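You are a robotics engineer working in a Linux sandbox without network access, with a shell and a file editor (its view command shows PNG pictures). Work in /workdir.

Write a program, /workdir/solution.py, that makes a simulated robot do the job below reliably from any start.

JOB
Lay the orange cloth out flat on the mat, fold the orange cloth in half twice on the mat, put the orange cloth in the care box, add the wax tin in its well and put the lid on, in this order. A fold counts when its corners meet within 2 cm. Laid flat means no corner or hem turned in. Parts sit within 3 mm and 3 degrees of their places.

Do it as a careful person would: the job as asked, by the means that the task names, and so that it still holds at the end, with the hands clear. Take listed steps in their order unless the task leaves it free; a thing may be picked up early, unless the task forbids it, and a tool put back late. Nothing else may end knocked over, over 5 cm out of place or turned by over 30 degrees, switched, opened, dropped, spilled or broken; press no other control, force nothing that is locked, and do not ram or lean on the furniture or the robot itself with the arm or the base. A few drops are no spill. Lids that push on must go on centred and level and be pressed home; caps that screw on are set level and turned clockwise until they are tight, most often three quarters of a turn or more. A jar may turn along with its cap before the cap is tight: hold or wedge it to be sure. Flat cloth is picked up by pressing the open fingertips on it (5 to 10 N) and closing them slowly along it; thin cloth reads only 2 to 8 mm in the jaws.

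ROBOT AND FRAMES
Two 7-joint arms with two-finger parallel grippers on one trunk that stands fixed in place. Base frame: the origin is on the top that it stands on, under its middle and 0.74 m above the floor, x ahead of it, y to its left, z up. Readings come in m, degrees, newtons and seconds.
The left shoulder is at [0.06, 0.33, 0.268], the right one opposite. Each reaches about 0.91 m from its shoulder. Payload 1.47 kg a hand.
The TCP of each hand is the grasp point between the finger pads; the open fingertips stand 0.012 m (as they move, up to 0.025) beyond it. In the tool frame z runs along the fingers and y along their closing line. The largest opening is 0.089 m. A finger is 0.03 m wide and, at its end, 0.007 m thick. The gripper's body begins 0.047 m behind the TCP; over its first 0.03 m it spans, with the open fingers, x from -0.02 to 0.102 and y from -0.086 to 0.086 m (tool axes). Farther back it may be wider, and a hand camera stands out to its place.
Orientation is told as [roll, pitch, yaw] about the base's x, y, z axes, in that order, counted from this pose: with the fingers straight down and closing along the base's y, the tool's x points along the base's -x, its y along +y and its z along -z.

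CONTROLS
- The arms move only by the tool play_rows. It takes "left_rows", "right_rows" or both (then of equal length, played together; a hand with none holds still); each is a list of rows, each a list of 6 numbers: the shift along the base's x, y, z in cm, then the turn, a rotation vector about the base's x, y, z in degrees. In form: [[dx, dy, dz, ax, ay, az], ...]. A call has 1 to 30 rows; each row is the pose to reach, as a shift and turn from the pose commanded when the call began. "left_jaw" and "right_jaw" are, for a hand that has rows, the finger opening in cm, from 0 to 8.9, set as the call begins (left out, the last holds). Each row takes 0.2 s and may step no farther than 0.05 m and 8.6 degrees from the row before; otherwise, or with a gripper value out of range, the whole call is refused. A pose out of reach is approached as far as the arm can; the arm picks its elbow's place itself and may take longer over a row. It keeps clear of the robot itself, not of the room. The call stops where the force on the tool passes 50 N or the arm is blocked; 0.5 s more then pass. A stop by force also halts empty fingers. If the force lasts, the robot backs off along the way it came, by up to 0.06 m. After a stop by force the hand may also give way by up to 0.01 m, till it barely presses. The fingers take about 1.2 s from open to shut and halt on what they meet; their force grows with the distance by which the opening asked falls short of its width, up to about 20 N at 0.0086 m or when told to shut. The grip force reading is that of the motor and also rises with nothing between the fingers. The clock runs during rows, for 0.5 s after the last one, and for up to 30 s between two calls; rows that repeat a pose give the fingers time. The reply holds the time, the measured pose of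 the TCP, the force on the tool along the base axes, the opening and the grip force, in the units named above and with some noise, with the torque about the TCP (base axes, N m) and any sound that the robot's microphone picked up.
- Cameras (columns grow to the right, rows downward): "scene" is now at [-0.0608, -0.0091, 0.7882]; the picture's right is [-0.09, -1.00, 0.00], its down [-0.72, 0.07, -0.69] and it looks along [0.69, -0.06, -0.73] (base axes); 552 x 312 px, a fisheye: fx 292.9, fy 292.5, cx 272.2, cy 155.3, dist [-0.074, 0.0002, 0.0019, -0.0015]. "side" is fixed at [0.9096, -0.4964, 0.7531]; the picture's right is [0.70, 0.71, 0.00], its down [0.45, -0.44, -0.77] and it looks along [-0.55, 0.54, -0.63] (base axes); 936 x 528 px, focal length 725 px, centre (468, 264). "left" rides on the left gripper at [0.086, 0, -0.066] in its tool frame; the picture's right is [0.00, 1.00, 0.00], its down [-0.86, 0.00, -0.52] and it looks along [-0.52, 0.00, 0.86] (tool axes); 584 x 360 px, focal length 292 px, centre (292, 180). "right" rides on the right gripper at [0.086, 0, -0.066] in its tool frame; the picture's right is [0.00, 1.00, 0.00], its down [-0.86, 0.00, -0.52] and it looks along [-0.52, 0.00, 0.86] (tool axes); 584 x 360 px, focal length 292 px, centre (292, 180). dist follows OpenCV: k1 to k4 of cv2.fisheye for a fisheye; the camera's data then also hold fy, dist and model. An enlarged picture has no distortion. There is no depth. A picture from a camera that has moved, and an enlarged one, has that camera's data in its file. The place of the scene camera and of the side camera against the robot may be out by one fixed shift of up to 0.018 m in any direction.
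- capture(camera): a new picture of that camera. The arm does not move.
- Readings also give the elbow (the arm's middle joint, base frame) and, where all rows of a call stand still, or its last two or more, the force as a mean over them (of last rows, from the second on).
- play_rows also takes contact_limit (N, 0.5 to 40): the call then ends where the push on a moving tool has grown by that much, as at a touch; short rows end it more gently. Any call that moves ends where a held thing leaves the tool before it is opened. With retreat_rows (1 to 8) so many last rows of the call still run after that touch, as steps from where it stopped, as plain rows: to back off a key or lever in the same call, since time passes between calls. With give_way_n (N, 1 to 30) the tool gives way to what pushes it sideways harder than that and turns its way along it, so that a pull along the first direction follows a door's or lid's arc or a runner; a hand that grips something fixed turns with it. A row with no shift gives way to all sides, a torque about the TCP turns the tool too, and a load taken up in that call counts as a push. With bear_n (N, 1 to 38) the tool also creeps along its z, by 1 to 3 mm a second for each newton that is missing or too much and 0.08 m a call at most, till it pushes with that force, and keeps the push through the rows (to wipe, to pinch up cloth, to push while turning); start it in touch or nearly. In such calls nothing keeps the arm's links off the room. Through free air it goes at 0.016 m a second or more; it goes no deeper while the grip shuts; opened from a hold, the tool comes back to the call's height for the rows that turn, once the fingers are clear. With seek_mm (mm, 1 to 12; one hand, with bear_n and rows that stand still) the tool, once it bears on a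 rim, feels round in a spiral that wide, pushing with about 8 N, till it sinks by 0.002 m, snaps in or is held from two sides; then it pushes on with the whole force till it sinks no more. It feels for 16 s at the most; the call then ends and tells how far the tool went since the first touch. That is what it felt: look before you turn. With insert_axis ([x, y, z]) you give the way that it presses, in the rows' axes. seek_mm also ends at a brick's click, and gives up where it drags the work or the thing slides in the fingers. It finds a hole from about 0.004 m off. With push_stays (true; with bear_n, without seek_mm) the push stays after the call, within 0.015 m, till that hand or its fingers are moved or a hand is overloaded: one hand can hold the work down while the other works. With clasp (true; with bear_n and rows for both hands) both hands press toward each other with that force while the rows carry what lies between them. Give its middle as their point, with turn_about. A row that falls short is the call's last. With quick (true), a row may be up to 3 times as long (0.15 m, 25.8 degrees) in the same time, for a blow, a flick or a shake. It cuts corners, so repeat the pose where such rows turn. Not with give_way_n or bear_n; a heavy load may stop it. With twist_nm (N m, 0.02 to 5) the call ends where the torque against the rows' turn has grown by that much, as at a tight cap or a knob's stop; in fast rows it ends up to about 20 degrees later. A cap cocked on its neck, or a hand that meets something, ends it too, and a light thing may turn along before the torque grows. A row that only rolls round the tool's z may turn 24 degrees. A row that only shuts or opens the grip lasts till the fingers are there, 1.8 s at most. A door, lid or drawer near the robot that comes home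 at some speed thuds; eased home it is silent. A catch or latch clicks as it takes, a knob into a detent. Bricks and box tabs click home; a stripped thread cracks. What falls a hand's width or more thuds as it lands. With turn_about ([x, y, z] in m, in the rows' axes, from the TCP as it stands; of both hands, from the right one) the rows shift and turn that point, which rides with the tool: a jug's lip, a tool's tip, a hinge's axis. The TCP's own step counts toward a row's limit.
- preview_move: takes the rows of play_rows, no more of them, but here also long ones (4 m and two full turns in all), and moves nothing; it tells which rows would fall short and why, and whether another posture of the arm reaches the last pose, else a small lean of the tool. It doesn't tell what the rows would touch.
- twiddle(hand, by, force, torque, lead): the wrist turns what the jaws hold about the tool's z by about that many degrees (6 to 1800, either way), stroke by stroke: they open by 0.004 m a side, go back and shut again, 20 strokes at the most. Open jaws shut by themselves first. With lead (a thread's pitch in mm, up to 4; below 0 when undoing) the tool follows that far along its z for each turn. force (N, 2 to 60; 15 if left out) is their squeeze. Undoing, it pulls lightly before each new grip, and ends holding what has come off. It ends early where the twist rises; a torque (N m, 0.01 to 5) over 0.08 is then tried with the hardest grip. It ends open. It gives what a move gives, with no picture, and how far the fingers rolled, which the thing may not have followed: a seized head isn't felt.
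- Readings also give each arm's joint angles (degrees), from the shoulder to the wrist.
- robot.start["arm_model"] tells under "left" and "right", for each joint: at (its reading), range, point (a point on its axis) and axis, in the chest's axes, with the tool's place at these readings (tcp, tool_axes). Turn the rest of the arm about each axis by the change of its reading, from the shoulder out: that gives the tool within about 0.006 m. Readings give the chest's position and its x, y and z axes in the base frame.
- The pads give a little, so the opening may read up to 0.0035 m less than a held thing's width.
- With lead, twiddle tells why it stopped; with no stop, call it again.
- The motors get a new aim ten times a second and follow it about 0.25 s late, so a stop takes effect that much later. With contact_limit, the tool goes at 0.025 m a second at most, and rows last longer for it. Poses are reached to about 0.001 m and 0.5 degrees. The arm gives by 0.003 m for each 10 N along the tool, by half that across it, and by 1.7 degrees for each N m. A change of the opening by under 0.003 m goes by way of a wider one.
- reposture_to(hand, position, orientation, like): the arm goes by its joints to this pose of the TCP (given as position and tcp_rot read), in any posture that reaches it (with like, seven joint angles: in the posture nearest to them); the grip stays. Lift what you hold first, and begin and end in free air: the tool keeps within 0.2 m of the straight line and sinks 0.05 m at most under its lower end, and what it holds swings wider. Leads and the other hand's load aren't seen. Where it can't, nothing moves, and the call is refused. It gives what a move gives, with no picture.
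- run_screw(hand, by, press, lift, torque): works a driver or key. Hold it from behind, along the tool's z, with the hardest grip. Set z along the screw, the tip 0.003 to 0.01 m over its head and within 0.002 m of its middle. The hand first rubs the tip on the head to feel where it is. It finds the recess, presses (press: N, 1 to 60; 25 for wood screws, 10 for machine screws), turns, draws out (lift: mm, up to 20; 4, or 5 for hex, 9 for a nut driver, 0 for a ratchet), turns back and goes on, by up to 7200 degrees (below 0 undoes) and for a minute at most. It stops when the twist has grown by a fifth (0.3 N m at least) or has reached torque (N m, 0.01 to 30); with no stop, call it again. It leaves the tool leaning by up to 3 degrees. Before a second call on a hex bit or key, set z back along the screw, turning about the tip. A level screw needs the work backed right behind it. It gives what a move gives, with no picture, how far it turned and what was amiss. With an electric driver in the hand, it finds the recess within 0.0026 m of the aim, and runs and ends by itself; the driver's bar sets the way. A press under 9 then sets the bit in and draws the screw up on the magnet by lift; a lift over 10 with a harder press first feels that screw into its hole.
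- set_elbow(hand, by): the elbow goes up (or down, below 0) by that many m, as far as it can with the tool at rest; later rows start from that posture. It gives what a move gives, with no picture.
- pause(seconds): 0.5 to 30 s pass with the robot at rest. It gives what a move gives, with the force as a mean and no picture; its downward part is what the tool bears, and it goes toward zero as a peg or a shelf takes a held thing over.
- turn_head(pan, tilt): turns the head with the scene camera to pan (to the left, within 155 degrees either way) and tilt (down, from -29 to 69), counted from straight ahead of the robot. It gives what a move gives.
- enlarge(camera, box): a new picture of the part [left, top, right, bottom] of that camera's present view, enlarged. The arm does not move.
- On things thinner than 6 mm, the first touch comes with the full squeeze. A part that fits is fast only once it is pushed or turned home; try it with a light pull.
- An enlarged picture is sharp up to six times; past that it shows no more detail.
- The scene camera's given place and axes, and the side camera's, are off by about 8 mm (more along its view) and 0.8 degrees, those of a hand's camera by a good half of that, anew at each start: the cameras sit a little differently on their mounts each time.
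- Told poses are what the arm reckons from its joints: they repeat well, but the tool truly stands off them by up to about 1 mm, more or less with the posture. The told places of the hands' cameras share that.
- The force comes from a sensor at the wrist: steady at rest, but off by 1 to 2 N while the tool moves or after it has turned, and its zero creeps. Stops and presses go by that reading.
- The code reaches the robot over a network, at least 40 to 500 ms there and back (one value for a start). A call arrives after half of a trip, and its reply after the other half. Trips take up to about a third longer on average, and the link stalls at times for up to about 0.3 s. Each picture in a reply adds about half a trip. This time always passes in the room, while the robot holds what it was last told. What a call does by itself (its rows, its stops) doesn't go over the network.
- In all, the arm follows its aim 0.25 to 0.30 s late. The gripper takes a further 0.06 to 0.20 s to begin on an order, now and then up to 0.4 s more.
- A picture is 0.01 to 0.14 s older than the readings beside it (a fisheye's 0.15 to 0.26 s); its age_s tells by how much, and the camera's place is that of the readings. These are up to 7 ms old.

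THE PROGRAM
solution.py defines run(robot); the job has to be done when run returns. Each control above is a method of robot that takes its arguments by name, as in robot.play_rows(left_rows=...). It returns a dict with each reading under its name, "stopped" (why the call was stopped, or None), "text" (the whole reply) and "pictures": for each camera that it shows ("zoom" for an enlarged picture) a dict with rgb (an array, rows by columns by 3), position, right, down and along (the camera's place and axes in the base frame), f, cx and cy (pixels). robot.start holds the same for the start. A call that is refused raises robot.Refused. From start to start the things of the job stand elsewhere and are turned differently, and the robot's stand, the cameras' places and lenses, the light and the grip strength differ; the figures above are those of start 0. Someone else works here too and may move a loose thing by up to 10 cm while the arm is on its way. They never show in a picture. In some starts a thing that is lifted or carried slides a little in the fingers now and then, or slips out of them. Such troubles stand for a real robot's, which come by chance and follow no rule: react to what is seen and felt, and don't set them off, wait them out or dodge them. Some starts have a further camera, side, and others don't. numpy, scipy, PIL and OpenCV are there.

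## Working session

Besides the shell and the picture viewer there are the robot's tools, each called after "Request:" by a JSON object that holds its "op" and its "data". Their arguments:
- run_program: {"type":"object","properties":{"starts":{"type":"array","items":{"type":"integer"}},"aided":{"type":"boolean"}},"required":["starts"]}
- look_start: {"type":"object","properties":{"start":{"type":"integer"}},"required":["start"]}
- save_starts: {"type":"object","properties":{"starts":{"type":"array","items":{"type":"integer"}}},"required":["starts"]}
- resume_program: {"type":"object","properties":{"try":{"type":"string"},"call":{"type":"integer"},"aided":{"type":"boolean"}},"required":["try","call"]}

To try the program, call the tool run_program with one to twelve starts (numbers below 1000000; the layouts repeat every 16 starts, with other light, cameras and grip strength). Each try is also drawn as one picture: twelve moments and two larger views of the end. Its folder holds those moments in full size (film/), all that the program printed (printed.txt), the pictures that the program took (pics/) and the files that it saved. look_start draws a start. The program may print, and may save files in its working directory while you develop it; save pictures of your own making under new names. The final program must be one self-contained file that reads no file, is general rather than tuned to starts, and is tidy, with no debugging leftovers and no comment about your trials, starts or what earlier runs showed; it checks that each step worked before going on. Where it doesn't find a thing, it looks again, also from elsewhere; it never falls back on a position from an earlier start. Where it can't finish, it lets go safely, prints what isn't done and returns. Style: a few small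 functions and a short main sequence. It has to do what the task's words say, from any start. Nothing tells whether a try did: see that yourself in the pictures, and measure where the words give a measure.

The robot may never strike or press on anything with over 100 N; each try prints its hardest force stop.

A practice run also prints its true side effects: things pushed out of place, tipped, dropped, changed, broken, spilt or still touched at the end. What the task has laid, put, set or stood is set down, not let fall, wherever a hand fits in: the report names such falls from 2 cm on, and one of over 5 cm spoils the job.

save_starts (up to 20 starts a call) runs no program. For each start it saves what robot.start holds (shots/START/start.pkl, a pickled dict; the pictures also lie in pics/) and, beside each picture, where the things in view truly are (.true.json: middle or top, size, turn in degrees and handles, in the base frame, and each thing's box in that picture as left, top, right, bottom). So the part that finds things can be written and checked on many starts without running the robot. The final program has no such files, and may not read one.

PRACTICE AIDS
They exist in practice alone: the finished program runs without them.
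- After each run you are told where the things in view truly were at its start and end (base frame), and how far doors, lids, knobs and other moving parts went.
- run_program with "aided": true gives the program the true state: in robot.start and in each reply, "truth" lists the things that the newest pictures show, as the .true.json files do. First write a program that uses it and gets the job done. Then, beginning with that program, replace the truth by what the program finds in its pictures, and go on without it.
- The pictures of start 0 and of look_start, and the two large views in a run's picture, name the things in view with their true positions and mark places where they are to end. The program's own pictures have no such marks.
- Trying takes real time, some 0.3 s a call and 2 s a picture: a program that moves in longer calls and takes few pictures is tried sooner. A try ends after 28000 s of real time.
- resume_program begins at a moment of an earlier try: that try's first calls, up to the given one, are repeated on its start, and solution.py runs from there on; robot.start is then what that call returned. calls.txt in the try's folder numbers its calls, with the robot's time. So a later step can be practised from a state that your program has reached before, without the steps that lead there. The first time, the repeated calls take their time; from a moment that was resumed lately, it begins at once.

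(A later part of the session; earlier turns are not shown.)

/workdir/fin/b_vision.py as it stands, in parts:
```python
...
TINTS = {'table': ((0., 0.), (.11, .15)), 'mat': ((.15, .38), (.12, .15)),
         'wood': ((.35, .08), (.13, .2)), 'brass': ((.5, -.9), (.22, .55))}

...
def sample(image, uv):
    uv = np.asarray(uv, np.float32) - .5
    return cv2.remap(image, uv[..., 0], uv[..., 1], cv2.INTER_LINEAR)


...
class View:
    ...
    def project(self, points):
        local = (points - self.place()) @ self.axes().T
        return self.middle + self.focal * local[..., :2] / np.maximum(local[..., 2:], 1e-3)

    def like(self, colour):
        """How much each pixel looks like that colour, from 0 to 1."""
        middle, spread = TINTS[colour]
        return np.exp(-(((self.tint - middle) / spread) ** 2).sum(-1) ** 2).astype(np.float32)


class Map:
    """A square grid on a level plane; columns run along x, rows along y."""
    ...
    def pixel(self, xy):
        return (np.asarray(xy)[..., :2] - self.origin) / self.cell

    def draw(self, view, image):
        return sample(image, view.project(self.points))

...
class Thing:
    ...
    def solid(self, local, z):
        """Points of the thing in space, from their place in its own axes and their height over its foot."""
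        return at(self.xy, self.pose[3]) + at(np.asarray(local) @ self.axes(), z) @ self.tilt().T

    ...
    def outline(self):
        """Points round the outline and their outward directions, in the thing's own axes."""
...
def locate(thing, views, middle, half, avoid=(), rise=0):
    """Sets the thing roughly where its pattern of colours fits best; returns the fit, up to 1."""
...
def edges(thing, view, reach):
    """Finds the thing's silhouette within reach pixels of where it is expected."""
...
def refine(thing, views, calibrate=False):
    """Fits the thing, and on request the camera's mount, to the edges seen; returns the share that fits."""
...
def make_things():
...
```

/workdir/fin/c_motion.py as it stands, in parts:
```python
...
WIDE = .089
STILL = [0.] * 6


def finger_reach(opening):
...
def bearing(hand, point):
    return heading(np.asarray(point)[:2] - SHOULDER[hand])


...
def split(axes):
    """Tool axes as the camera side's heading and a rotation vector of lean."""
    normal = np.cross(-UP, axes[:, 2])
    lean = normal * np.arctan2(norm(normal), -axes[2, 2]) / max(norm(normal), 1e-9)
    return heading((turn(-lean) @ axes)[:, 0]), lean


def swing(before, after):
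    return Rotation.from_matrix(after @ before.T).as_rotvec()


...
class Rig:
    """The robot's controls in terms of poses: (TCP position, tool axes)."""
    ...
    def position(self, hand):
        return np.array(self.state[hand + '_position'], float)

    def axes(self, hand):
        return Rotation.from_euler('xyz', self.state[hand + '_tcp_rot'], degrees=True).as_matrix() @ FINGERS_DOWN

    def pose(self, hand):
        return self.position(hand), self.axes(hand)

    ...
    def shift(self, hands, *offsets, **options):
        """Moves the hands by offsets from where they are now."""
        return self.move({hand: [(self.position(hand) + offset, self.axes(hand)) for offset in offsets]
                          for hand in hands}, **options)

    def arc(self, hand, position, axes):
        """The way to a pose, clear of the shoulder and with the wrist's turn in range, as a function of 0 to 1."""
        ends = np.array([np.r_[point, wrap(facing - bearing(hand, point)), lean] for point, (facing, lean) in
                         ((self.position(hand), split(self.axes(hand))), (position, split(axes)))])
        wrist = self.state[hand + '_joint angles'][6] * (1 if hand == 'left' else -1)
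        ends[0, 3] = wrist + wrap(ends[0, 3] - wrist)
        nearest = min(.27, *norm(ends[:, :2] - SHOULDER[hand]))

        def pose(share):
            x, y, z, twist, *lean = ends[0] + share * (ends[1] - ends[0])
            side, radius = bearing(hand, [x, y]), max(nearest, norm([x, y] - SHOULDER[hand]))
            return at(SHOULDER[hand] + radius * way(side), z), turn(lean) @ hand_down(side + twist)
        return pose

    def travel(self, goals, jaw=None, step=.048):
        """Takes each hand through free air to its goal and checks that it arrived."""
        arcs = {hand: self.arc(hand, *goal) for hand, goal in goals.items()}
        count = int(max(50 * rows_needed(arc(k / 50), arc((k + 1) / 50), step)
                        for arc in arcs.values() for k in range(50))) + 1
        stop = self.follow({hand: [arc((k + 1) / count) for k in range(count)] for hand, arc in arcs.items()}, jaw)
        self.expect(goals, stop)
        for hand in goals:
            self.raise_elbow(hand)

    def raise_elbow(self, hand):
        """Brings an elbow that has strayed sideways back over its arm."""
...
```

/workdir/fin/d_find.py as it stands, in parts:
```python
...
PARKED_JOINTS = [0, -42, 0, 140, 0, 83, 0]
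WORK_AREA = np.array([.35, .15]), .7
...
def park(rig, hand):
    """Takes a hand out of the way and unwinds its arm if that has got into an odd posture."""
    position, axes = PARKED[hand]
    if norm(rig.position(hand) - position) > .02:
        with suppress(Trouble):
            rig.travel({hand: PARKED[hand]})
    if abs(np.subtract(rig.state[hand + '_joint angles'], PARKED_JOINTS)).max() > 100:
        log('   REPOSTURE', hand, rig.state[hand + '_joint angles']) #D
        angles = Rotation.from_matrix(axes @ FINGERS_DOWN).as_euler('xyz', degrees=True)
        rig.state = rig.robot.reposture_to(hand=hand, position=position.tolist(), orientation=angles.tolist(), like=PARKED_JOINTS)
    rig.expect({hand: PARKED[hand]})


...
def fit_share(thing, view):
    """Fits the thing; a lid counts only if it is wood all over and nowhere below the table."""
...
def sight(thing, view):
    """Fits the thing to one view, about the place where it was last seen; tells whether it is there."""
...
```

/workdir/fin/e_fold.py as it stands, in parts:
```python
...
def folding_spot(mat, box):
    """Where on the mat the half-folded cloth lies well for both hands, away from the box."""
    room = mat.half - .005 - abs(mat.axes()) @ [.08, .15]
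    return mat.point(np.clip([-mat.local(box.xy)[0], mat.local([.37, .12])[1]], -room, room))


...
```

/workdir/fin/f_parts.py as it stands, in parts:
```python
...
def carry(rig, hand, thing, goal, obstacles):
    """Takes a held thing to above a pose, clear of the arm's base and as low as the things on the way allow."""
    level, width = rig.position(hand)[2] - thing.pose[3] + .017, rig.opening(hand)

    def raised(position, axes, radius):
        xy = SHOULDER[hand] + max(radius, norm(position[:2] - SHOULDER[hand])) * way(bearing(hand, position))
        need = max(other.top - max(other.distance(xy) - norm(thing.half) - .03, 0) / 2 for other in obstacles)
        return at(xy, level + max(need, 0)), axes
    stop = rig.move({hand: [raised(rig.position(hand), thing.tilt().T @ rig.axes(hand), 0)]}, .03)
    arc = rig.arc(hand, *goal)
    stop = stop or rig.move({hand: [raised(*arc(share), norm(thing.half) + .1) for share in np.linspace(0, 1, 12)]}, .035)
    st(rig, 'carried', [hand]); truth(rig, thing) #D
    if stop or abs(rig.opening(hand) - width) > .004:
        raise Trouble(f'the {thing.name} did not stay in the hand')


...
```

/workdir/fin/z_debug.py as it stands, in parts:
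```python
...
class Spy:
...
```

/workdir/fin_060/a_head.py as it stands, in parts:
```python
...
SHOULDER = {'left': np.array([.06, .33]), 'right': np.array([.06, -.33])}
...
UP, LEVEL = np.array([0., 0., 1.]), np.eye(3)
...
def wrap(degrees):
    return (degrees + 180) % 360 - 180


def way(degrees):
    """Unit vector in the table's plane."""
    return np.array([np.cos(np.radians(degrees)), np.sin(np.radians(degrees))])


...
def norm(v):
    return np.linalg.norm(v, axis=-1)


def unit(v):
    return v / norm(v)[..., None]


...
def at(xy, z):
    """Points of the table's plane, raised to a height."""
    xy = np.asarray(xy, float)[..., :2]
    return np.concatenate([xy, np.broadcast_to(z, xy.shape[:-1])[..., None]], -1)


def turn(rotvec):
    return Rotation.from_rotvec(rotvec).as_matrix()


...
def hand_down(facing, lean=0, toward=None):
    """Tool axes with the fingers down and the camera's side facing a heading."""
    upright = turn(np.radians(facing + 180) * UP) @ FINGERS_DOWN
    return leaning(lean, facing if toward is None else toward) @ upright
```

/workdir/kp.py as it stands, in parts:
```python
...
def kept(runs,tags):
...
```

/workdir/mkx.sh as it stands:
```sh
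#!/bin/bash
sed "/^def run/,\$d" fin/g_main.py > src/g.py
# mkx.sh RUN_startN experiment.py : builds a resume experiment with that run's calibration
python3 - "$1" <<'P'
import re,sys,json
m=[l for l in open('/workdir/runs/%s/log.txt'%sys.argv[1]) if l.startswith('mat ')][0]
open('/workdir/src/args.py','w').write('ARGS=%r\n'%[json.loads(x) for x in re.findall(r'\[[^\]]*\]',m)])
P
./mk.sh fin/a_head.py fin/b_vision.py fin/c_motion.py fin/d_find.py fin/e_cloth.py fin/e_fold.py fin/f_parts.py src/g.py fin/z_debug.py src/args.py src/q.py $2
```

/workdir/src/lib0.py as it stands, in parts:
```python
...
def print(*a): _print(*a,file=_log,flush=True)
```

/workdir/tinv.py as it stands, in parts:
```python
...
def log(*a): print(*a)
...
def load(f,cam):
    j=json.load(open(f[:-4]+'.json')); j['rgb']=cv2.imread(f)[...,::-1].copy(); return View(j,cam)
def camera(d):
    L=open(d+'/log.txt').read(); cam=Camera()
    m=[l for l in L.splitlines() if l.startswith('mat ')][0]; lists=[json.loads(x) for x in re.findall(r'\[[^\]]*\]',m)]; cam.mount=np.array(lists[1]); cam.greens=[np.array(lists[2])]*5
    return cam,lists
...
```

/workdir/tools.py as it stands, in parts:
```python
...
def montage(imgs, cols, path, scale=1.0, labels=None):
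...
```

```bash
cd /workdir; sed -n '217,231p' runs/065_start48/calls.txt | cut -c1-260; ls runs/065_start57/pics | head -30; cat tinv.py; cat tlid2.py | head -30
```

```text
217 438.1 s capture
218 439.3 s play_rows
219 440.9 s play_rows
220 441.2 s capture
221 442.3 s play_rows
222 443.3 s play_rows
223 444.3 s play_rows
224 445.3 s play_rows
225 446.2 s play_rows
226 448.0 s play_rows
227 449.4 s play_rows
228 450.5 s play_rows
229 451.4 s play_rows
230 452.8 s play_rows
231 453.9 s play_rows
000_left.json
000_left.png
000_right.json
000_right.png
000_scene.json
000_scene.png
000_side.json
000_side.png
005_left.json
005_left.png
008_left.json
008_left.png
011_left.json
011_left.png
015_left.json
015_left.png
019_left.json
019_left.png
023_left.json
023_left.png
027_left.json
027_left.png
029_left.json
029_left.png
033_left.json
033_left.png
037_left.json
037_left.png
041_left.json
041_left.png
import sys,json,glob,re
def log(*a): print(*a)
exec(open('fin/a_head.py').read()+open('fin/b_vision.py').read()+open('fin/c_motion.py').read()+open('fin/d_find.py').read())
np.set_printoptions(precision=4,suppress=True)
from tools import montage
def load(f,cam):
    j=json.load(open(f[:-4]+'.json')); j['rgb']=cv2.imread(f)[...,::-1].copy(); return View(j,cam)
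def camera(d):
    L=open(d+'/log.txt').read(); cam=Camera()
    m=[l for l in L.splitlines() if l.startswith('mat ')][0]; lists=[json.loads(x) for x in re.findall(r'\[[^\]]*\]',m)]; cam.mount=np.array(lists[1]); cam.greens=[np.array(lists[2])]*5
    return cam,lists
if __name__=='__main__':
  for d in sorted(glob.glob('runs/057_*')):
    cam,lists=camera(d); fs=[f for f in sorted(glob.glob(d+'/pics/*_left.png')) for j in [json.load(open(f[:-4]+'.json'))] if abs(j['position'][2]-.43)<.005 and norm(np.array(j['position'][:2])-lists[3][:2])<.1]
    print(d)
    for f in (fs[0],fs[-1]):
        box=make_things()[1]; box.pose=np.array(lists[3])+[.03,-.02,0]; box.yaws=box.yaw+np.arange(-30,31,3); v=load(f,cam); sight(box,v)
        if f==fs[0]: turn_by_print(box,v,1)
  d='runs/057_start28'; cam,_=camera(d); ims=[]
  for f in sorted(glob.glob(d+'/pics/*_left.png')):
    j=json.load(open(f[:-4]+'.json'))
    if j['position'][2]<.25 and norm(np.array(j['position'][:2])-[.3,.02])<.1 and int(f.split('/')[-1][:3])>378:
        v=load(f,cam); tin=make_things()[3]; tin.pose[:2]=.259,.078; sight(tin,v); ims+=[v.rgb,(v.like('brass')*255).astype(np.uint8)]; break
  montage(ims,2,'tmp/m.png')
from tinv import *
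def pics(d): return sorted(glob.glob(d+'/pics/*_left.png'),key=lambda f:int(f.split('/')[-1].split('_')[0]))
import io,contextlib
def tr(lid,v,tag):
    b=io.StringIO()
    with contextlib.redirect_stdout(b): ok=sight(lid,v)
    t=b.getvalue(); print(tag,ok,lid.pose,re.findall(r"'(\d\.\d\d)'",t),re.findall(r'face (\S+)',t))
cam,lists=camera('runs/057_start18')
for f in pics('runs/062_start18'):
    j=json.load(open(f[:-4]+'.json'))
    if abs(j['position'][2]-.43)<.005 and j['position'][0]>.45 and int(f.split('/')[-1].split('_')[0])<330:
        lid=make_things()[2]; lid.pose[:2]=j['position'][:2]; tr(lid,load(f,cam),f[-13:]+str(np.round(j['position'][:2],2)))
for d in sorted(glob.glob('runs/060_*')+glob.glob('runs/057_*')):
    cam,lists=camera(d)
    for k in (4,3):
        fs=[f for f in pics(d) for j in [json.load(open(f[:-4]+'.json'))] if abs(j['position'][2]-.43)<.005 and norm(np.array(j['position'][:2])-lists[k][:2])<.1]
        if fs and (k==4 or d[-2:] in('32','36','39')):
            lid=make_things()[2]; lid.pose[:3]=lists[k]; tr(lid,load(fs[0 if k==4 else 2],cam),d[-11:]+' '+str(k))
```

View /workdir/runs/065_start48/film.png

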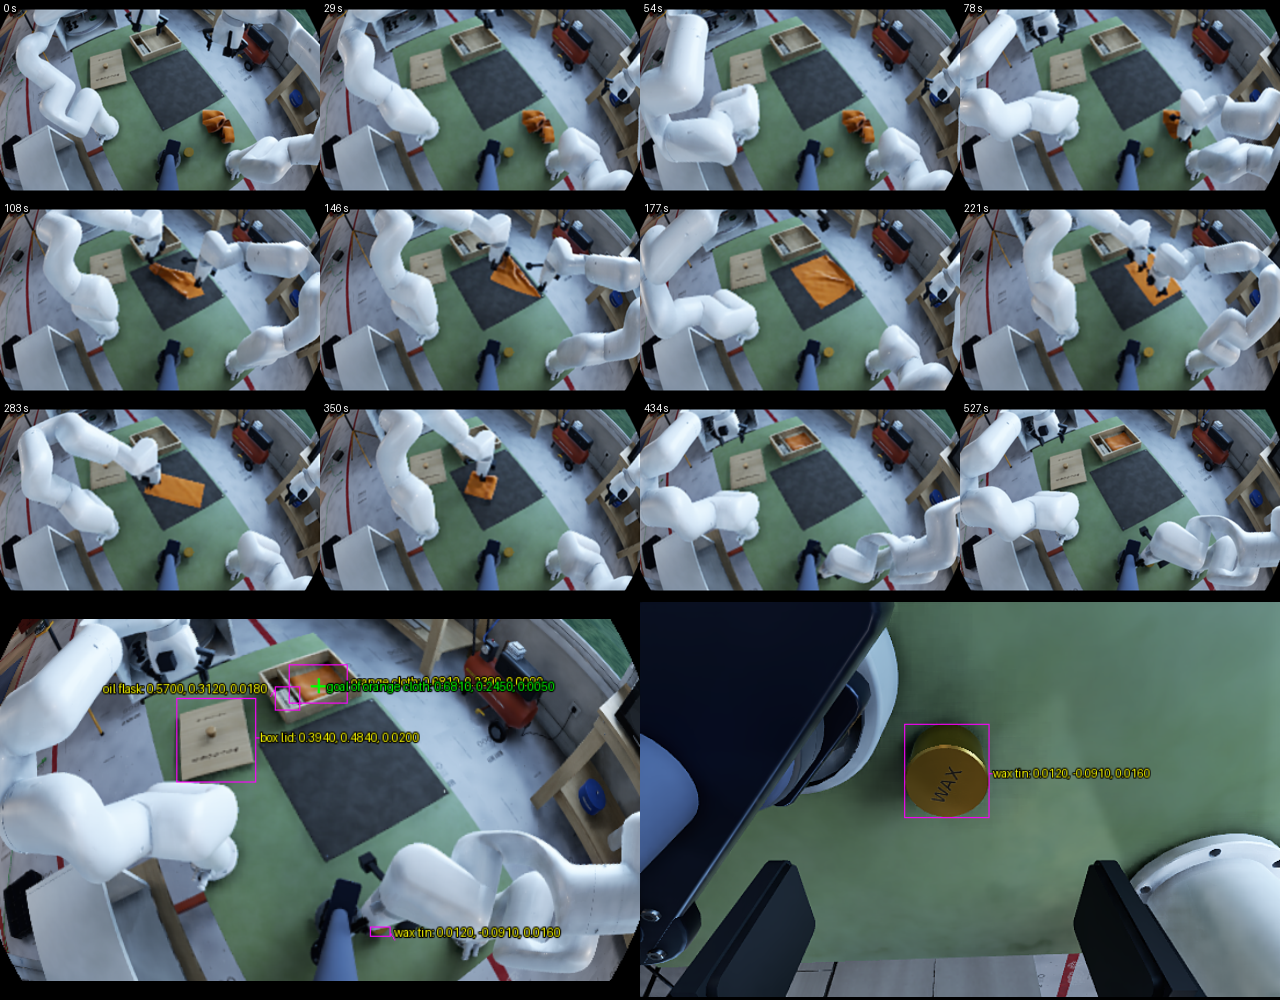

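```bash
cd /workdir; cat > src/x5.py <<'E'
def run(robot):
    rig=Rig(Spy(robot)); h='right'
    park(rig,'left'); rig.travel({h:(np.array([.2,-.12,.14]),hand_down(60))},WIDE)
    def prev(pose):
        rows=[[*100*(pose[0]+r*UP-rig.position(h)),*np.degrees(swing(rig.axes(h),pose[1]))] for r in (0,)]
        return rig.robot.preview_move(right_rows=np.round(rows,2).tolist())['text']
    seen=set()
    for z in (.04,.14):
      for facing in (0,45,90,135,180):
        log('z',z,'facing',facing)
        for y in (-.04,-.08,-.12,-.16):
            line=''
            for x in (-.08,-.04,0,.04,.08):
                t=prev((np.array([x,y,z]),hand_down(facing))); ok='every row is in reach' in t
                line+=' ok' if ok else ' --'
                if not ok and len(seen)<6 and t[:70] not in seen: seen.add(t[:70]); log(x,y,t[:500])
            log('   y',y,line)
E
./mkx.sh 065_start48 src/x5.py
cat > tbox.py <<'E'
from tinv import *
d='runs/065_start57'; cam,lists=camera(d); ims=[]
fs=[f for f in sorted(glob.glob(d+'/pics/*_left.png')) for j in [json.load(open(f[:-4]+'.json'))] if abs(j['position'][2]-.43)<.005 and norm(np.array(j['position'][:2])-[.33,.505])<.06]
print(fs)
for f in fs[:1]+fs[2:3]:
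    v=load(f,cam); box=make_things()[1]; box.pose[:3]=.329,.505,90
    im=v.rgb.copy()
    for p in edges(box,v,6)[2]: cv2.circle(im,tuple(p.astype(int).tolist()),1,(255,0,0),-1)
    ims+=[im,np.dstack([(v.like(c)*255).astype(np.uint8) for c in ('wood','table','mat')])]
    for name,loc,z in (('rim',[[.1015,0],[-.1015,0],[0,.127],[0,-.127]],.056),('out',[[.13,0],[-.115,0],[0,.15],[0,-.15]],0)):
        print(name,[sample(v.tint[...,k],v.project(box.solid(np.array(loc),z))[None]) for k in (0,1)])
montage(ims,2,'tmp/m.png')
E
python3 tbox.py
```

```text
21:53:25
['runs/065_start57/pics/023_left.png', 'runs/065_start57/pics/041_left.png', 'runs/065_start57/pics/201_left.png', 'runs/065_start57/pics/225_left.png', 'runs/065_start57/pics/237_left.png', 'runs/065_start57/pics/686_left.png', 'runs/065_start57/pics/741_left.png', 'runs/065_start57/pics/761_left.png', 'runs/065_start57/pics/794_left.png']
rim [array([[0.246 , 0.2499, 0.2431, 0.2536]], dtype=float32), array([[0.2311, 0.2288, 0.223 , 0.2035]], dtype=float32)]
out [array([[-0.0667,  0.2577,  0.2057,  0.2321]], dtype=float32), array([[-0.0724,  0.2114,  0.1603,  0.2076]], dtype=float32)]
rim [array([[0.2508, 0.2386, 0.2355, 0.2538]], dtype=float32), array([[0.2264, 0.2194, 0.2178, 0.2022]], dtype=float32)]
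out [array([[-0.0488,  0.2531,  0.2152,  0.2273]], dtype=float32), array([[-0.0635,  0.2183,  0.1621,  0.2068]], dtype=float32)]
```

View /workdir/tmp/m.png

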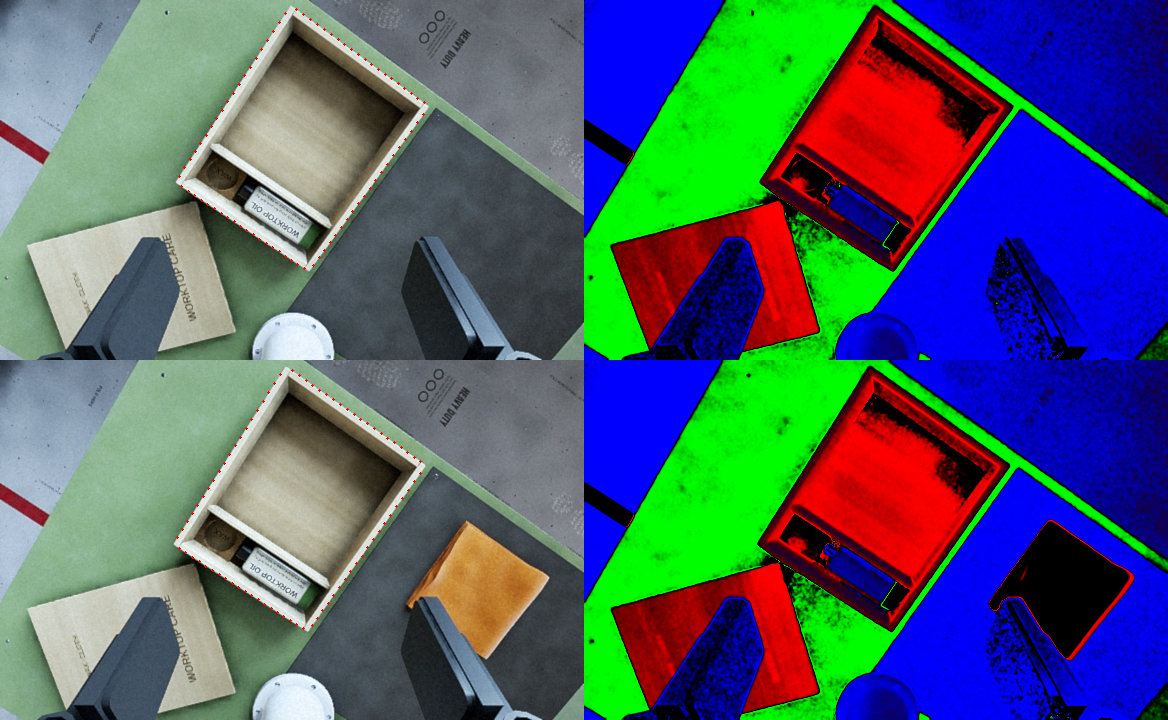

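Request:
{"op": "run_program", "data": {"starts": [48], "aided": true}}

```text
start 48: the program ran to its end; ended at 66 s after 204 calls; force stops 0; side effects: none; picture: runs/066_start48/film.png
truly, at the start (base frame, m): orange cloth middle [0.223, -0.203, 0.02], its own corners [[0.155, -0.285, 0.001], [0.232, -0.215, 0.001], [0.22, -0.117, 0.001], [0.168, -0.154, 0.034]], 22% lying open; mat top [0.403, 0.064, 0.003], turned 45.0 degrees; care box top [0.681, 0.245, 0.005], turned 45.0 degrees; wax tin middle [0.056, -0.077, 0.016], turned 25.0 degrees; box lid middle [0.394, 0.484, 0.02], turned -58.0 degrees; oil flask middle [0.57, 0.312, 0.018], turned 45.0 degrees; care box middle [0.66, 0.266, 0.028], turned 45.0 degrees
truly, at the end (base frame, m): orange cloth middle [0.223, -0.203, 0.02], its own corners [[0.155, -0.285, 0.001], [0.232, -0.215, 0.001], [0.22, -0.117, 0.001], [0.168, -0.154, 0.034]], 22% lying open; mat top [0.403, 0.064, 0.003], turned 45.0 degrees; care box top [0.681, 0.245, 0.005], turned 45.0 degrees; wax tin middle [0.056, -0.077, 0.016], turned 25.0 degrees; box lid middle [0.394, 0.484, 0.02], turned -58.0 degrees; oil flask middle [0.57, 0.312, 0.018], turned 45.0 degrees
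```

```bash
cd /workdir; cat runs/$(ls runs | tail -1)/log.txt
```

```text
z 0.04 facing 0
-0.08 -0.04 right hand would fall short: row 1 (row 1: the arm would meet the robot's body; short by 0.144 m and 28.0 degrees; no clear posture reaches the last pose from here; it does with the tool turned by [15.0, 0.0, 0.0] degrees about the base axes)
   y -0.04  -- -- -- -- ok
   y -0.08  -- -- -- -- ok
   y -0.12  ok ok ok ok ok
   y -0.16  ok ok -- ok ok
z 0.04 facing 45
   y -0.04  -- -- -- -- --
   y -0.08  -- -- -- -- ok
   y -0.12  ok ok ok ok ok
   y -0.16  ok ok -- ok ok
z 0.04 facing 90
   y -0.04  -- -- -- -- --
   y -0.08  -- -- -- ok ok
   y -0.12  -- -- -- ok ok
   y -0.16  ok ok ok ok ok
z 0.04 facing 135
   y -0.04  -- -- -- -- ok
   y -0.08  -- -- -- -- --
   y -0.12  -- -- ok ok ok
   y -0.16  ok ok ok ok ok
z 0.04 facing 180
   y -0.04  -- -- -- -- --
   y -0.08  -- -- -- -- ok
   y -0.12  ok ok ok ok ok
   y -0.16  ok ok ok ok ok
z 0.14 facing 0
   y -0.04  -- -- -- ok ok
   y -0.08  -- -- -- ok ok
   y -0.12  ok ok ok ok ok
   y -0.16  ok ok ok ok ok
z 0.14 facing 45
   y -0.04  -- -- -- -- ok
   y -0.08  -- ok ok ok ok
   y -0.12  ok ok ok ok ok
   y -0.16  ok ok ok ok ok
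z 0.14 facing 90
   y -0.04  -- -- -- ok ok
   y -0.08  -- -- ok ok ok
   y -0.12  -- -- ok ok ok
   y -0.16  ok ok ok ok ok
z 0.14 facing 135
   y -0.04  -- -- -- -- ok
   y -0.08  -- -- -- -- ok
   y -0.12  -- ok ok ok ok
   y -0.16  ok ok ok ok ok
z 0.14 facing 180
   y -0.04  -- -- -- -- ok
   y -0.08  -- -- -- ok ok
   y -0.12  ok ok ok ok ok
   y -0.16  ok ok ok ok ok
```

```bash
cd /workdir; cat > tbox.py <<'E'
from tinv import *
def pics(d): return sorted(glob.glob(d+'/pics/*_left.png'),key=lambda f:int(f.split('/')[-1].split('_')[0]))
def boxviews():
  for d in sorted(glob.glob('runs/057_*')+glob.glob('runs/060_*')+glob.glob('runs/065_*')):
    cam,lists=camera(d); A=lists[0][0]>.35
    true=np.array([.66,.266,45] if A else [.329,.505 if lists[0][1]>.15 else .455,90])
    fs=[f for f in pics(d) for j in [json.load(open(f[:-4]+'.json'))] if abs(j['position'][2]-.43)<.005 and norm(np.array(j['position'][:2])-true[:2])<.1]
    yield d,cam,lists,true,fs
if __name__=='__main__':
  for d,cam,lists,true,fs in boxviews():
    v=load(fs[0],cam); mat,box,lid,tin=make_things(); box.pose[:3]=true; mat.pose[:3]=lists[0][:3]
    def stat(P):
        uv=v.project(P)[None]; ok=sample(v.clear,uv)[0]>.9
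        if not ok.any(): return '      --         '
        return '%5.2f %5.2f %4.0f |'%(*[np.median(sample(v.tint[...,k],uv)[0][ok]) for k in (0,1)],np.median(sample(v.rgb[...,1].astype(np.float32),uv)[0][ok]))
    loc,out=box.outline(); g=np.random.default_rng(0).uniform(-1,1,(300,2))
    print(d[5:].ljust(12),'rim',stat(box.solid(loc-.004*out,.056)),'in',stat(box.solid(g*.05+[0,-.03],.005)),'mat',stat(mat.solid(g*.18,.003)),'floor',stat(mat.solid(g*[.4,.03]+[.3,-.28],0)),'green',np.round(lists[2],2))
E
python3 tbox.py
```

```text
057_start11  rim  0.28  0.18  229 | in  0.29  0.12  174 | mat  0.13  0.37   89 | floor  0.20  0.34  143 | green [-0.29 -0.19]
057_start14  rim  0.30  0.15  214 | in  0.32  0.08  162 | mat  0.14  0.31   76 | floor  0.18  0.29  178 | green [-0.31 -0.19]
057_start15  rim  0.29  0.19  227 | in  0.31  0.13  175 | mat  0.15  0.35   88 | floor  0.20  0.32  190 | green [-0.32 -0.19]
057_start16  rim  0.22  0.14  253 | in  0.25  0.08  204 | mat  0.12  0.28  106 | floor  0.16  0.24  214 | green [-0.21 -0.17]
057_start17  rim  0.26  0.19  215 | in  0.29  0.08  156 | mat  0.14  0.31   75 | floor  0.17  0.33  180 | green [-0.25 -0.26]
057_start18  rim  0.30  0.19  197 | in  0.32  0.13  140 | mat  0.13  0.38   64 | floor  0.20  0.32  177 | green [-0.36 -0.18]
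057_start20  rim  0.28  0.19  203 | in  0.32  0.11  143 | mat  0.16  0.37   66 | floor  0.17  0.39  152 | green [-0.28 -0.25]
057_start24  rim  0.31  0.19  231 | in  0.33  0.12  166 | mat  0.15  0.37   73 | floor  0.19  0.38   97 | green [-0.41 -0.16]
057_start25  rim  0.30  0.18  241 | in  0.32  0.12  188 | mat  0.14  0.35   93 | floor  0.21  0.35   97 | green [-0.35 -0.16]
057_start28  rim  0.31  0.20  181 | in  0.33  0.13  136 | mat  0.16  0.37   60 | floor  0.25  0.33  124 | green [-0.34 -0.23]
057_start29  rim  0.32  0.18  187 | in  0.34  0.10  122 | mat  0.16  0.38   60 | floor  0.29  0.31  114 | green [-0.32 -0.21]
057_start7   rim  0.29  0.14  217 | in  0.31  0.07  160 | mat  0.14  0.31   76 | floor  0.18  0.29  175 | green [-0.29 -0.18]
060_start32  rim  0.28  0.16  227 | in  0.29  0.09  170 | mat  0.12  0.32   82 | floor  0.18  0.28  199 | green [-0.3  -0.19]
060_start35  rim  0.29  0.17  204 | in  0.32  0.08  135 | mat  0.14  0.36   60 | floor  0.29  0.27   94 | green [-0.32 -0.19]
060_start36  rim  0.30  0.20  250 | in  0.31  0.12  194 | mat  0.15  0.35   89 | floor  0.19  0.33  211 | green [-0.34 -0.2 ]
060_start37  rim  0.30  0.15  218 | in  0.31  0.08  153 | mat  0.13  0.33   83 | floor  0.24  0.30   97 | green [-0.35 -0.16]
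060_start38  rim  0.28  0.14  207 | in  0.31  0.07  145 | mat  0.14  0.32   68 | floor  0.18  0.29  179 | green [-0.28 -0.18]
060_start39  rim  0.29  0.14  209 | in  0.31  0.08  156 | mat  0.14  0.33   72 | floor  0.19  0.29  171 | green [-0.3  -0.17]
060_start41  rim  0.27  0.20  214 | in  0.31  0.10  148 | mat  0.14  0.36   73 | floor  0.19  0.35  162 | green [-0.27 -0.25]
060_start42  rim  0.32  0.20  210 | in  0.34  0.11  149 | mat  0.17  0.36   63 | floor  0.32  0.28   95 | green [-0.34 -0.22]
060_start43  rim  0.30  0.20  204 | in  0.32  0.14  151 | mat  0.15  0.38   73 | floor  0.20  0.35  160 | green [-0.35 -0.2 ]
060_start44  rim  0.31  0.17  238 | in  0.32  0.12  188 | mat  0.16  0.34   86 | floor  0.21  0.35  103 | green [-0.34 -0.24]
060_start45  rim  0.30  0.20  205 | in  0.32  0.14  148 | mat  0.14  0.39   68 | floor  0.19  0.34  186 | green [-0.34 -0.19]
060_start47  rim  0.30  0.20  210 | in  0.33  0.11  155 | mat  0.16  0.36   63 | floor  0.21  0.36   93 | green [-0.34 -0.21]
065_start48  rim  0.29  0.15  193 | in  0.31  0.09  138 | mat  0.12  0.35   61 | floor  0.19  0.29  177 | green [-0.34 -0.15]
065_start49  rim  0.26  0.16  224 | in  0.28  0.09  164 | mat  0.12  0.32   82 | floor  0.17  0.29  191 | green [-0.24 -0.18]
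065_start50  rim  0.30  0.17  218 | in  0.31  0.11  166 | mat  0.13  0.34   76 | floor  0.20  0.31  135 | green [-0.34 -0.18]
065_start51  rim  0.28  0.13  207 | in  0.30  0.09  163 | mat  0.13  0.32   71 | floor  0.20  0.27  152 | green [-0.27 -0.15]
065_start52  rim  0.32  0.18  208 | in  0.34  0.11  148 | mat  0.17  0.37   64 | floor  0.32  0.28  100 | green [-0.37 -0.19]
065_start53  rim  0.29  0.14  207 | in  0.31  0.07  150 | mat  0.14  0.34   66 | floor  0.23  0.33   90 | green [-0.26 -0.19]
065_start56  rim  0.32  0.18  175 | in  0.31  0.12  123 | mat  0.11  0.38   55 | floor  0.27  0.30   99 | green [-0.44 -0.16]
065_start57  rim  0.25  0.22  226 | in  0.28  0.11  173 | mat  0.15  0.33   81 | floor  0.23  0.31  114 | green [-0.27 -0.25]
065_start58  rim  0.27  0.18  213 | in  0.29  0.13  165 | mat  0.13  0.35   92 | floor  0.18  0.30  201 | green [-0.27 -0.2 ]
065_start59  rim  0.32  0.20  206 | in  0.34  0.10  138 | mat  0.18  0.36   52 | floor  0.27  0.34  101 | green [-0.34 -0.23]
065_start60  rim  0.31  0.18  191 | in  0.33  0.11  149 | mat  0.16  0.36   60 | floor  0.24  0.33   63 | green [-0.36 -0.19]
065_start62  rim  0.26  0.17  197 | in  0.29  0.09  134 | mat  0.12  0.35   60 | floor  0.18  0.31  154 | green [-0.24 -0.21]
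```

```bash
cd /workdir; cat > tbox2.py <<'E'
from tbox import *
import tinv,io,contextlib
from multiprocessing import Pool
tinv.TINTS['wood']=eval(sys.argv[1])
def one(a):
    d,cam,lists,true,fs=a; out=d[5:].ljust(12)
    P=pics(d); views=[load(f,cam) for f in P[1:6]]
    mat,box,lid,tin=make_things()
    with contextlib.redirect_stdout(io.StringIO()) as b:
        s=locate(box,views,*WORK_AREA); out+=' loc %.2f %3.0f %4.0f |'%(s,1000*norm(box.xy-true[:2]),wrap(box.yaw-true[2]))
        s=locate(lid,views,*WORK_AREA); out+=' lid %.2f %3.0f |'%(s,1000*norm(lid.xy-lists[4][:2]))
        for f in fs[:3]:
          for off in ([.002,.003,0],[.03,-.02,6]):
            box.pose[:3]=true+off; box.yaws=true[2]+np.arange(-30,31,3); v=load(f,cam); ok=sight(box,v); sh=refine(box,[v]); out+=' %s%.2f %2.0f'%('' if ok else 'X',sh,1000*norm(box.xy-true[:2]))
        L=[f for f in P for j in [json.load(open(f[:-4]+'.json'))] if abs(j['position'][2]-.43)<.005 and norm(np.array(j['position'][:2])-lists[4][:2])<.1]
        if L: lid.pose[:3]=lists[4][:3]; v=load(L[0],cam); ok=sight(lid,v); out+=' | lid %s %.2f %3.0f'%(ok,fit_share(lid,v)[0],1000*norm(lid.xy-lists[4][:2]))
    return out
with Pool(4) as p: print('\n'.join(p.map(one,list(boxviews()))))
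E
time python3 tbox2.py "((.32,.11),(.13,.17))"
```

```text
057_start11  loc 0.90   1    0 | lid 0.96   0 | 0.99  1 0.99  1 0.99  1 0.99  1 1.00  1 1.00  1 | lid True 1.00   2
057_start14  loc 0.83   8    0 | lid 0.97   0 | 0.95  2 0.95  2 0.97  2 0.97  2 1.00  2 1.00  2 | lid True 1.00   1
057_start15  loc 0.89   1    0 | lid 0.92   0 | 1.00  2 1.00  2 0.99  2 0.99  2 0.99  2 0.99  2 | lid True 0.99   3
057_start16  loc 0.80  15    0 | lid 0.89   0 | 0.95  2 0.95  2 0.96  2 0.96  2 1.00  2 1.00  2 | lid True 1.00   0
057_start17  loc 0.85   8    0 | lid 0.97   0 | 0.95  1 0.95  1 0.99  1 0.99  1 1.00  1 1.00  1 | lid True 1.00   1
057_start18  loc 0.87   8    0 | lid 0.97   0 | 0.97  1 0.97  1 1.00  1 1.00  1 1.00  1 1.00  1 | lid True 1.00   2
057_start20  loc 0.91   1    0 | lid 0.95   0 | 0.99  1 0.99  1 0.99  1 0.99  1 0.99  1 0.99  1 | lid True 1.00   1
057_start24  loc 0.86  15    0 | lid 0.98   0 | 0.95  1 0.95  1 0.99  1 0.99  1 0.99  1 0.99  1 | lid True 1.00   1
057_start25  loc 0.90   1    0 | lid 0.95   0 | 1.00  1 1.00  1 1.00  1 1.00  1 1.00  1 1.00  1 | lid True 1.00   2
057_start28  loc 0.90   1    0 | lid 0.91   0 | 1.00  0 1.00  0 1.00  0 1.00  0 1.00  1 1.00  1 | lid True 1.00   2
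057_start29  loc 0.93   1    0 | lid 0.96   0 | 1.00  0 1.00  0 1.00  1 1.00  1 1.00  1 1.00  1 | lid True 1.00   2
057_start7   loc 0.84   8    0 | lid 0.96   0 | 0.96  0 0.96  0 0.99  0 0.99  0 0.99  1 0.99  1 | lid True 1.00   3
060_start32  loc 0.87   8    0 | lid 0.97   0 | 1.00  2 1.00  2 1.00  2 1.00  2 1.00  2 1.00  2 | lid True 1.00   1
060_start35  loc 0.87   8    0 | lid 0.97   5 | 0.96  0 0.96  0 1.00  1 1.00  1 1.00  0 1.00  0 | lid True 1.00   3
060_start36  loc 0.89   1    0 | lid 0.95   0 | 1.00  1 1.00  1 1.00  1 1.00  1 1.00  1 1.00  1 | lid True 1.00   3
060_start37  loc 0.88   1    0 | lid 0.98   0 | 1.00  1 1.00  1 1.00  1 1.00  1 1.00  1 1.00  1 | lid True 1.00   2
060_start38  loc 0.86   1    0 | lid 0.98   0 | 0.99  1 0.99  1 1.00  0 1.00  0 1.00  0 1.00  0 | lid True 1.00   1
060_start39  loc 0.86   8    0 | lid 0.96   0 | 1.00  2 1.00  2 1.00  2 1.00  2 1.00  2 1.00  2 | lid True 1.00   3
060_start41  loc 0.91   1    0 | lid 0.96   0 | 1.00  1 1.00  1 1.00  1 1.00  1 1.00  1 1.00  1 | lid True 1.00   1
060_start42  loc 0.91   1    0 | lid 0.95   0 | 1.00  1 1.00  1 1.00  1 1.00  1 1.00  1 1.00  1 | lid True 1.00   2
060_start43  loc 0.91   1    0 | lid 0.96   0 | 1.00  1 1.00  1 0.99  1 0.99  1 1.00  1 1.00  1 | lid True 1.00   2
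060_start44  loc 0.92   5 -180 | lid 0.90   0 | 1.00  3 1.00  3 1.00  2 1.00  2 1.00  2 1.00  2 | lid True 1.00   3
060_start45  loc 0.92   1    0 | lid 0.96   0 | 1.00  1 1.00  1 1.00  1 1.00  1 1.00  1 1.00  1 | lid True 1.00   2
060_start47  loc 0.93   1 -180 | lid 0.90   0 | 1.00  2 1.00  2 1.00  2 1.00  2 1.00  2 1.00  2 | lid True 0.97   3
065_start48  loc 0.87   1    0 | lid 0.96   5 | 1.00  1 1.00  1 1.00  1 1.00  1 1.00  1 1.00  1
065_start49  loc 0.87   1    0 | lid 0.96   0 | 1.00  1 1.00  1 1.00  1 1.00  1 1.00  1 1.00  1 | lid True 1.00   1
065_start50  loc 0.84  19    0 | lid 0.97   0 | 0.96  2 0.96  2 1.00  2 1.00  2 1.00  2 1.00  2 | lid True 1.00   1
065_start51  loc 0.83   8    0 | lid 0.97   0 | 0.99  1 0.99  1 1.00  1 1.00  1 1.00  1 1.00  1 | lid True 1.00   2
065_start52  loc 0.93   1 -180 | lid 0.95   0 | 1.00  3 1.00  3 1.00  3 1.00  3 1.00  3 1.00  3 | lid True 1.00   2
065_start53  loc 0.87   8    0 | lid 0.98   0 | 1.00  2 1.00  2 1.00  1 1.00  1 1.00  2 1.00  2 | lid True 1.00   3
065_start56  loc 0.87   8    0 | lid 0.98   0 | 1.00  3 1.00  3 1.00  3 1.00  3 1.00  3 1.00  3 | lid True 1.00   1
065_start57  loc 0.84   4 -180 | lid 0.91   0 | 1.00  1 1.00  1 1.00  1 1.00  1 1.00  1 1.00  1 | lid True 1.00   1
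065_start58  loc 0.89   1    0 | lid 0.96   0 | 1.00  1 1.00  1 1.00  1 1.00  1 1.00  1 1.00  1 | lid True 1.00   1
065_start59  loc 0.93   1    0 | lid 0.95   0 | 1.00  2 1.00  2 1.00  2 1.00  2 1.00  2 1.00  2 | lid True 1.00   2
065_start60  loc 0.94   1 -180 | lid 0.91   0 | 1.00  1 1.00  1 1.00  1 1.00  1 1.00  1 1.00  1 | lid True 1.00   3
065_start62  loc 0.85   8    0 | lid 0.96   0 | 0.97  1 0.97  1 1.00  1 1.00  1 1.00  1 1.00  1 | lid True 1.00   0
real	1m47.735s
user	3m26.755s
sys	0m6.111s
```

```bash
cd /workdir; python3 - <<'E'
p='fin/b_vision.py'; s=open(p).read()
s=s.replace("'wood': ((.35, .08), (.13, .2))","'wood': ((.32, .11), (.13, .17))")
open(p,'w').write(s)
p='fin/c_motion.py'; s=open(p).read()
s=s.replace("STILL = [0.] * 6\n","STILL = [0.] * 6\nPOST_ROOM = .13\n")
s=s.replace("""clear of the shoulder and with the wrist's turn in range, as a function of 0 to 1.""","""clear of shoulder and camera post, the wrist's turn in range, as a function of 0 to 1.""")
s=s.replace("""        nearest = min(.27, *norm(ends[:, :2] - SHOULDER[hand]))
""","""        nearest, inside = min(.27, *norm(ends[:, :2] - SHOULDER[hand])), np.maximum(POST_ROOM - norm(ends[:, :2]), 0)
""")
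s=s.replace("""            side, radius = bearing(hand, [x, y]), max(nearest, norm([x, y] - SHOULDER[hand]))
            return at(SHOULDER[hand] + radius * way(side), z), turn(lean) @ hand_down(side + twist)
        return pose
""","""            side = bearing(hand, [x, y])
            xy = SHOULDER[hand] + max(nearest, norm([x, y] - SHOULDER[hand])) * way(side)
            xy *= max(1, (POST_ROOM - inside @ [(1 - share) ** 4, share ** 4]) / norm(xy))
            return at(xy, z), turn(lean) @ hand_down(side + twist)
        return pose

    def leave_post(self, hand):
        \"\"\"Takes a hand that is close to the camera post straight away from it.\"\"\"
        xy = self.position(hand)[:2]
        if norm(xy) < POST_ROOM:
            self.shift([hand], at(POST_ROOM * unit(xy) - xy, 0))
""")
s=s.replace("""        arcs = {hand: self.arc(hand, *goal) for hand, goal in goals.items()}
""","""        for hand in goals:
            self.leave_post(hand)
        arcs = {hand: self.arc(hand, *goal) for hand, goal in goals.items()}
""")
open(p,'w').write(s)
p='fin/d_find.py'; s=open(p).read()
s=s.replace("""unwinds its arm if that has got into an odd posture.""","""unwinds its arm if that is stuck or in an odd posture.""")
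s=s.replace("""    if abs(np.subtract(rig.state[hand + '_joint angles'], PARKED_JOINTS)).max() > 100:
""","""    odd = abs(np.subtract(rig.state[hand + '_joint angles'], PARKED_JOINTS)).max() > 100
    if odd or norm(rig.position(hand) - position) > .02:
""")
open(p,'w').write(s)
p='fin/f_parts.py'; s=open(p).read()
s=s.replace("""    arc = rig.arc(hand, *goal)
""","""    rig.leave_post(hand)
    arc = rig.arc(hand, *goal)
""")
open(p,'w').write(s)
p='fin/e_fold.py'; s=open(p).read()
s=s.replace("    room = mat.half - .005 - abs(mat.axes()) @ [.08, .15]\n","    room = mat.half - np.maximum(abs(mat.axes()) @ [.085, .155], abs(mat.axes()) @ [0, .169])\n")
open(p,'w').write(s)
E
grep -h "print care" runs/065*/log.txt runs/060*/log.txt| sed 's/np.float32//g' | tr '\n' ' '; python3 kp.py 065 FOLD2,PACKED; python3 - <<'E'
exec(open('/workdir/kp.py').read().split("if __name__")[0])
ims=[]
for name,z,v,xy,c,gap in kept(['065','060'],['FOLD2','PACKED']):
    if gap<30 and (c[:,2].max()>.0165):
        g=Map(c[:,:2].mean(0),.045,.0003,.012); im=np.ascontiguousarray(g.draw(z,z.rgb)[::-1,::-1].transpose(1,0,2))
        for p in c: cv2.putText(im,'.%d'%(p[2]*1000),tuple((g.size-1-g.pixel(p)[::-1]).round().astype(int).tolist()),0,.4,(0,255,255),1)
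        cv2.putText(im,'%s %.0f'%(name,gap),(5,290),0,.7,(255,255,0),2); ims.append(im)
montage(ims,5,'tmp/m.png')
E
```

```text
   print care box [(19.489655), (1.9611297)]    print care box [(28.316368), (1.6816013)]    print care box [(27.622837), (2.012688)]    print care box [(24.235678), (1.4864776)]    print care box [(25.039389), (1.6884794)]    print care box [(36.35868), (2.0190868)]    print care box [(17.333307), (1.0904137)]    print care box [(2.6036124), (33.86367)]    print care box [(28.194971), (1.8356968)]    print care box [(29.439373), (1.763782)]    print care box [(24.312105), (1.5791847)]    print care box [(32.2182), (1.9611964)]    print care box [(25.938728), (1.808129)]    print care box [(26.202417), (1.2451515)]    print care box [(37.22245), (2.0295453)]    print care box [(27.606007), (2.2346718)]    print care box [(26.501808), (1.5513223)]    print care box [(26.89647), (1.5089834)]    print care box [(31.971754), (2.107101)]    print care box [(29.744287), (1.5501428)]    print care box [(20.776052), (2.1570787)]    print care box [(30.90234), (1.6503035)]    print care box [(30.848087), (1.7135025)]    print care box [(24.736958), (1.3535229)] 
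```

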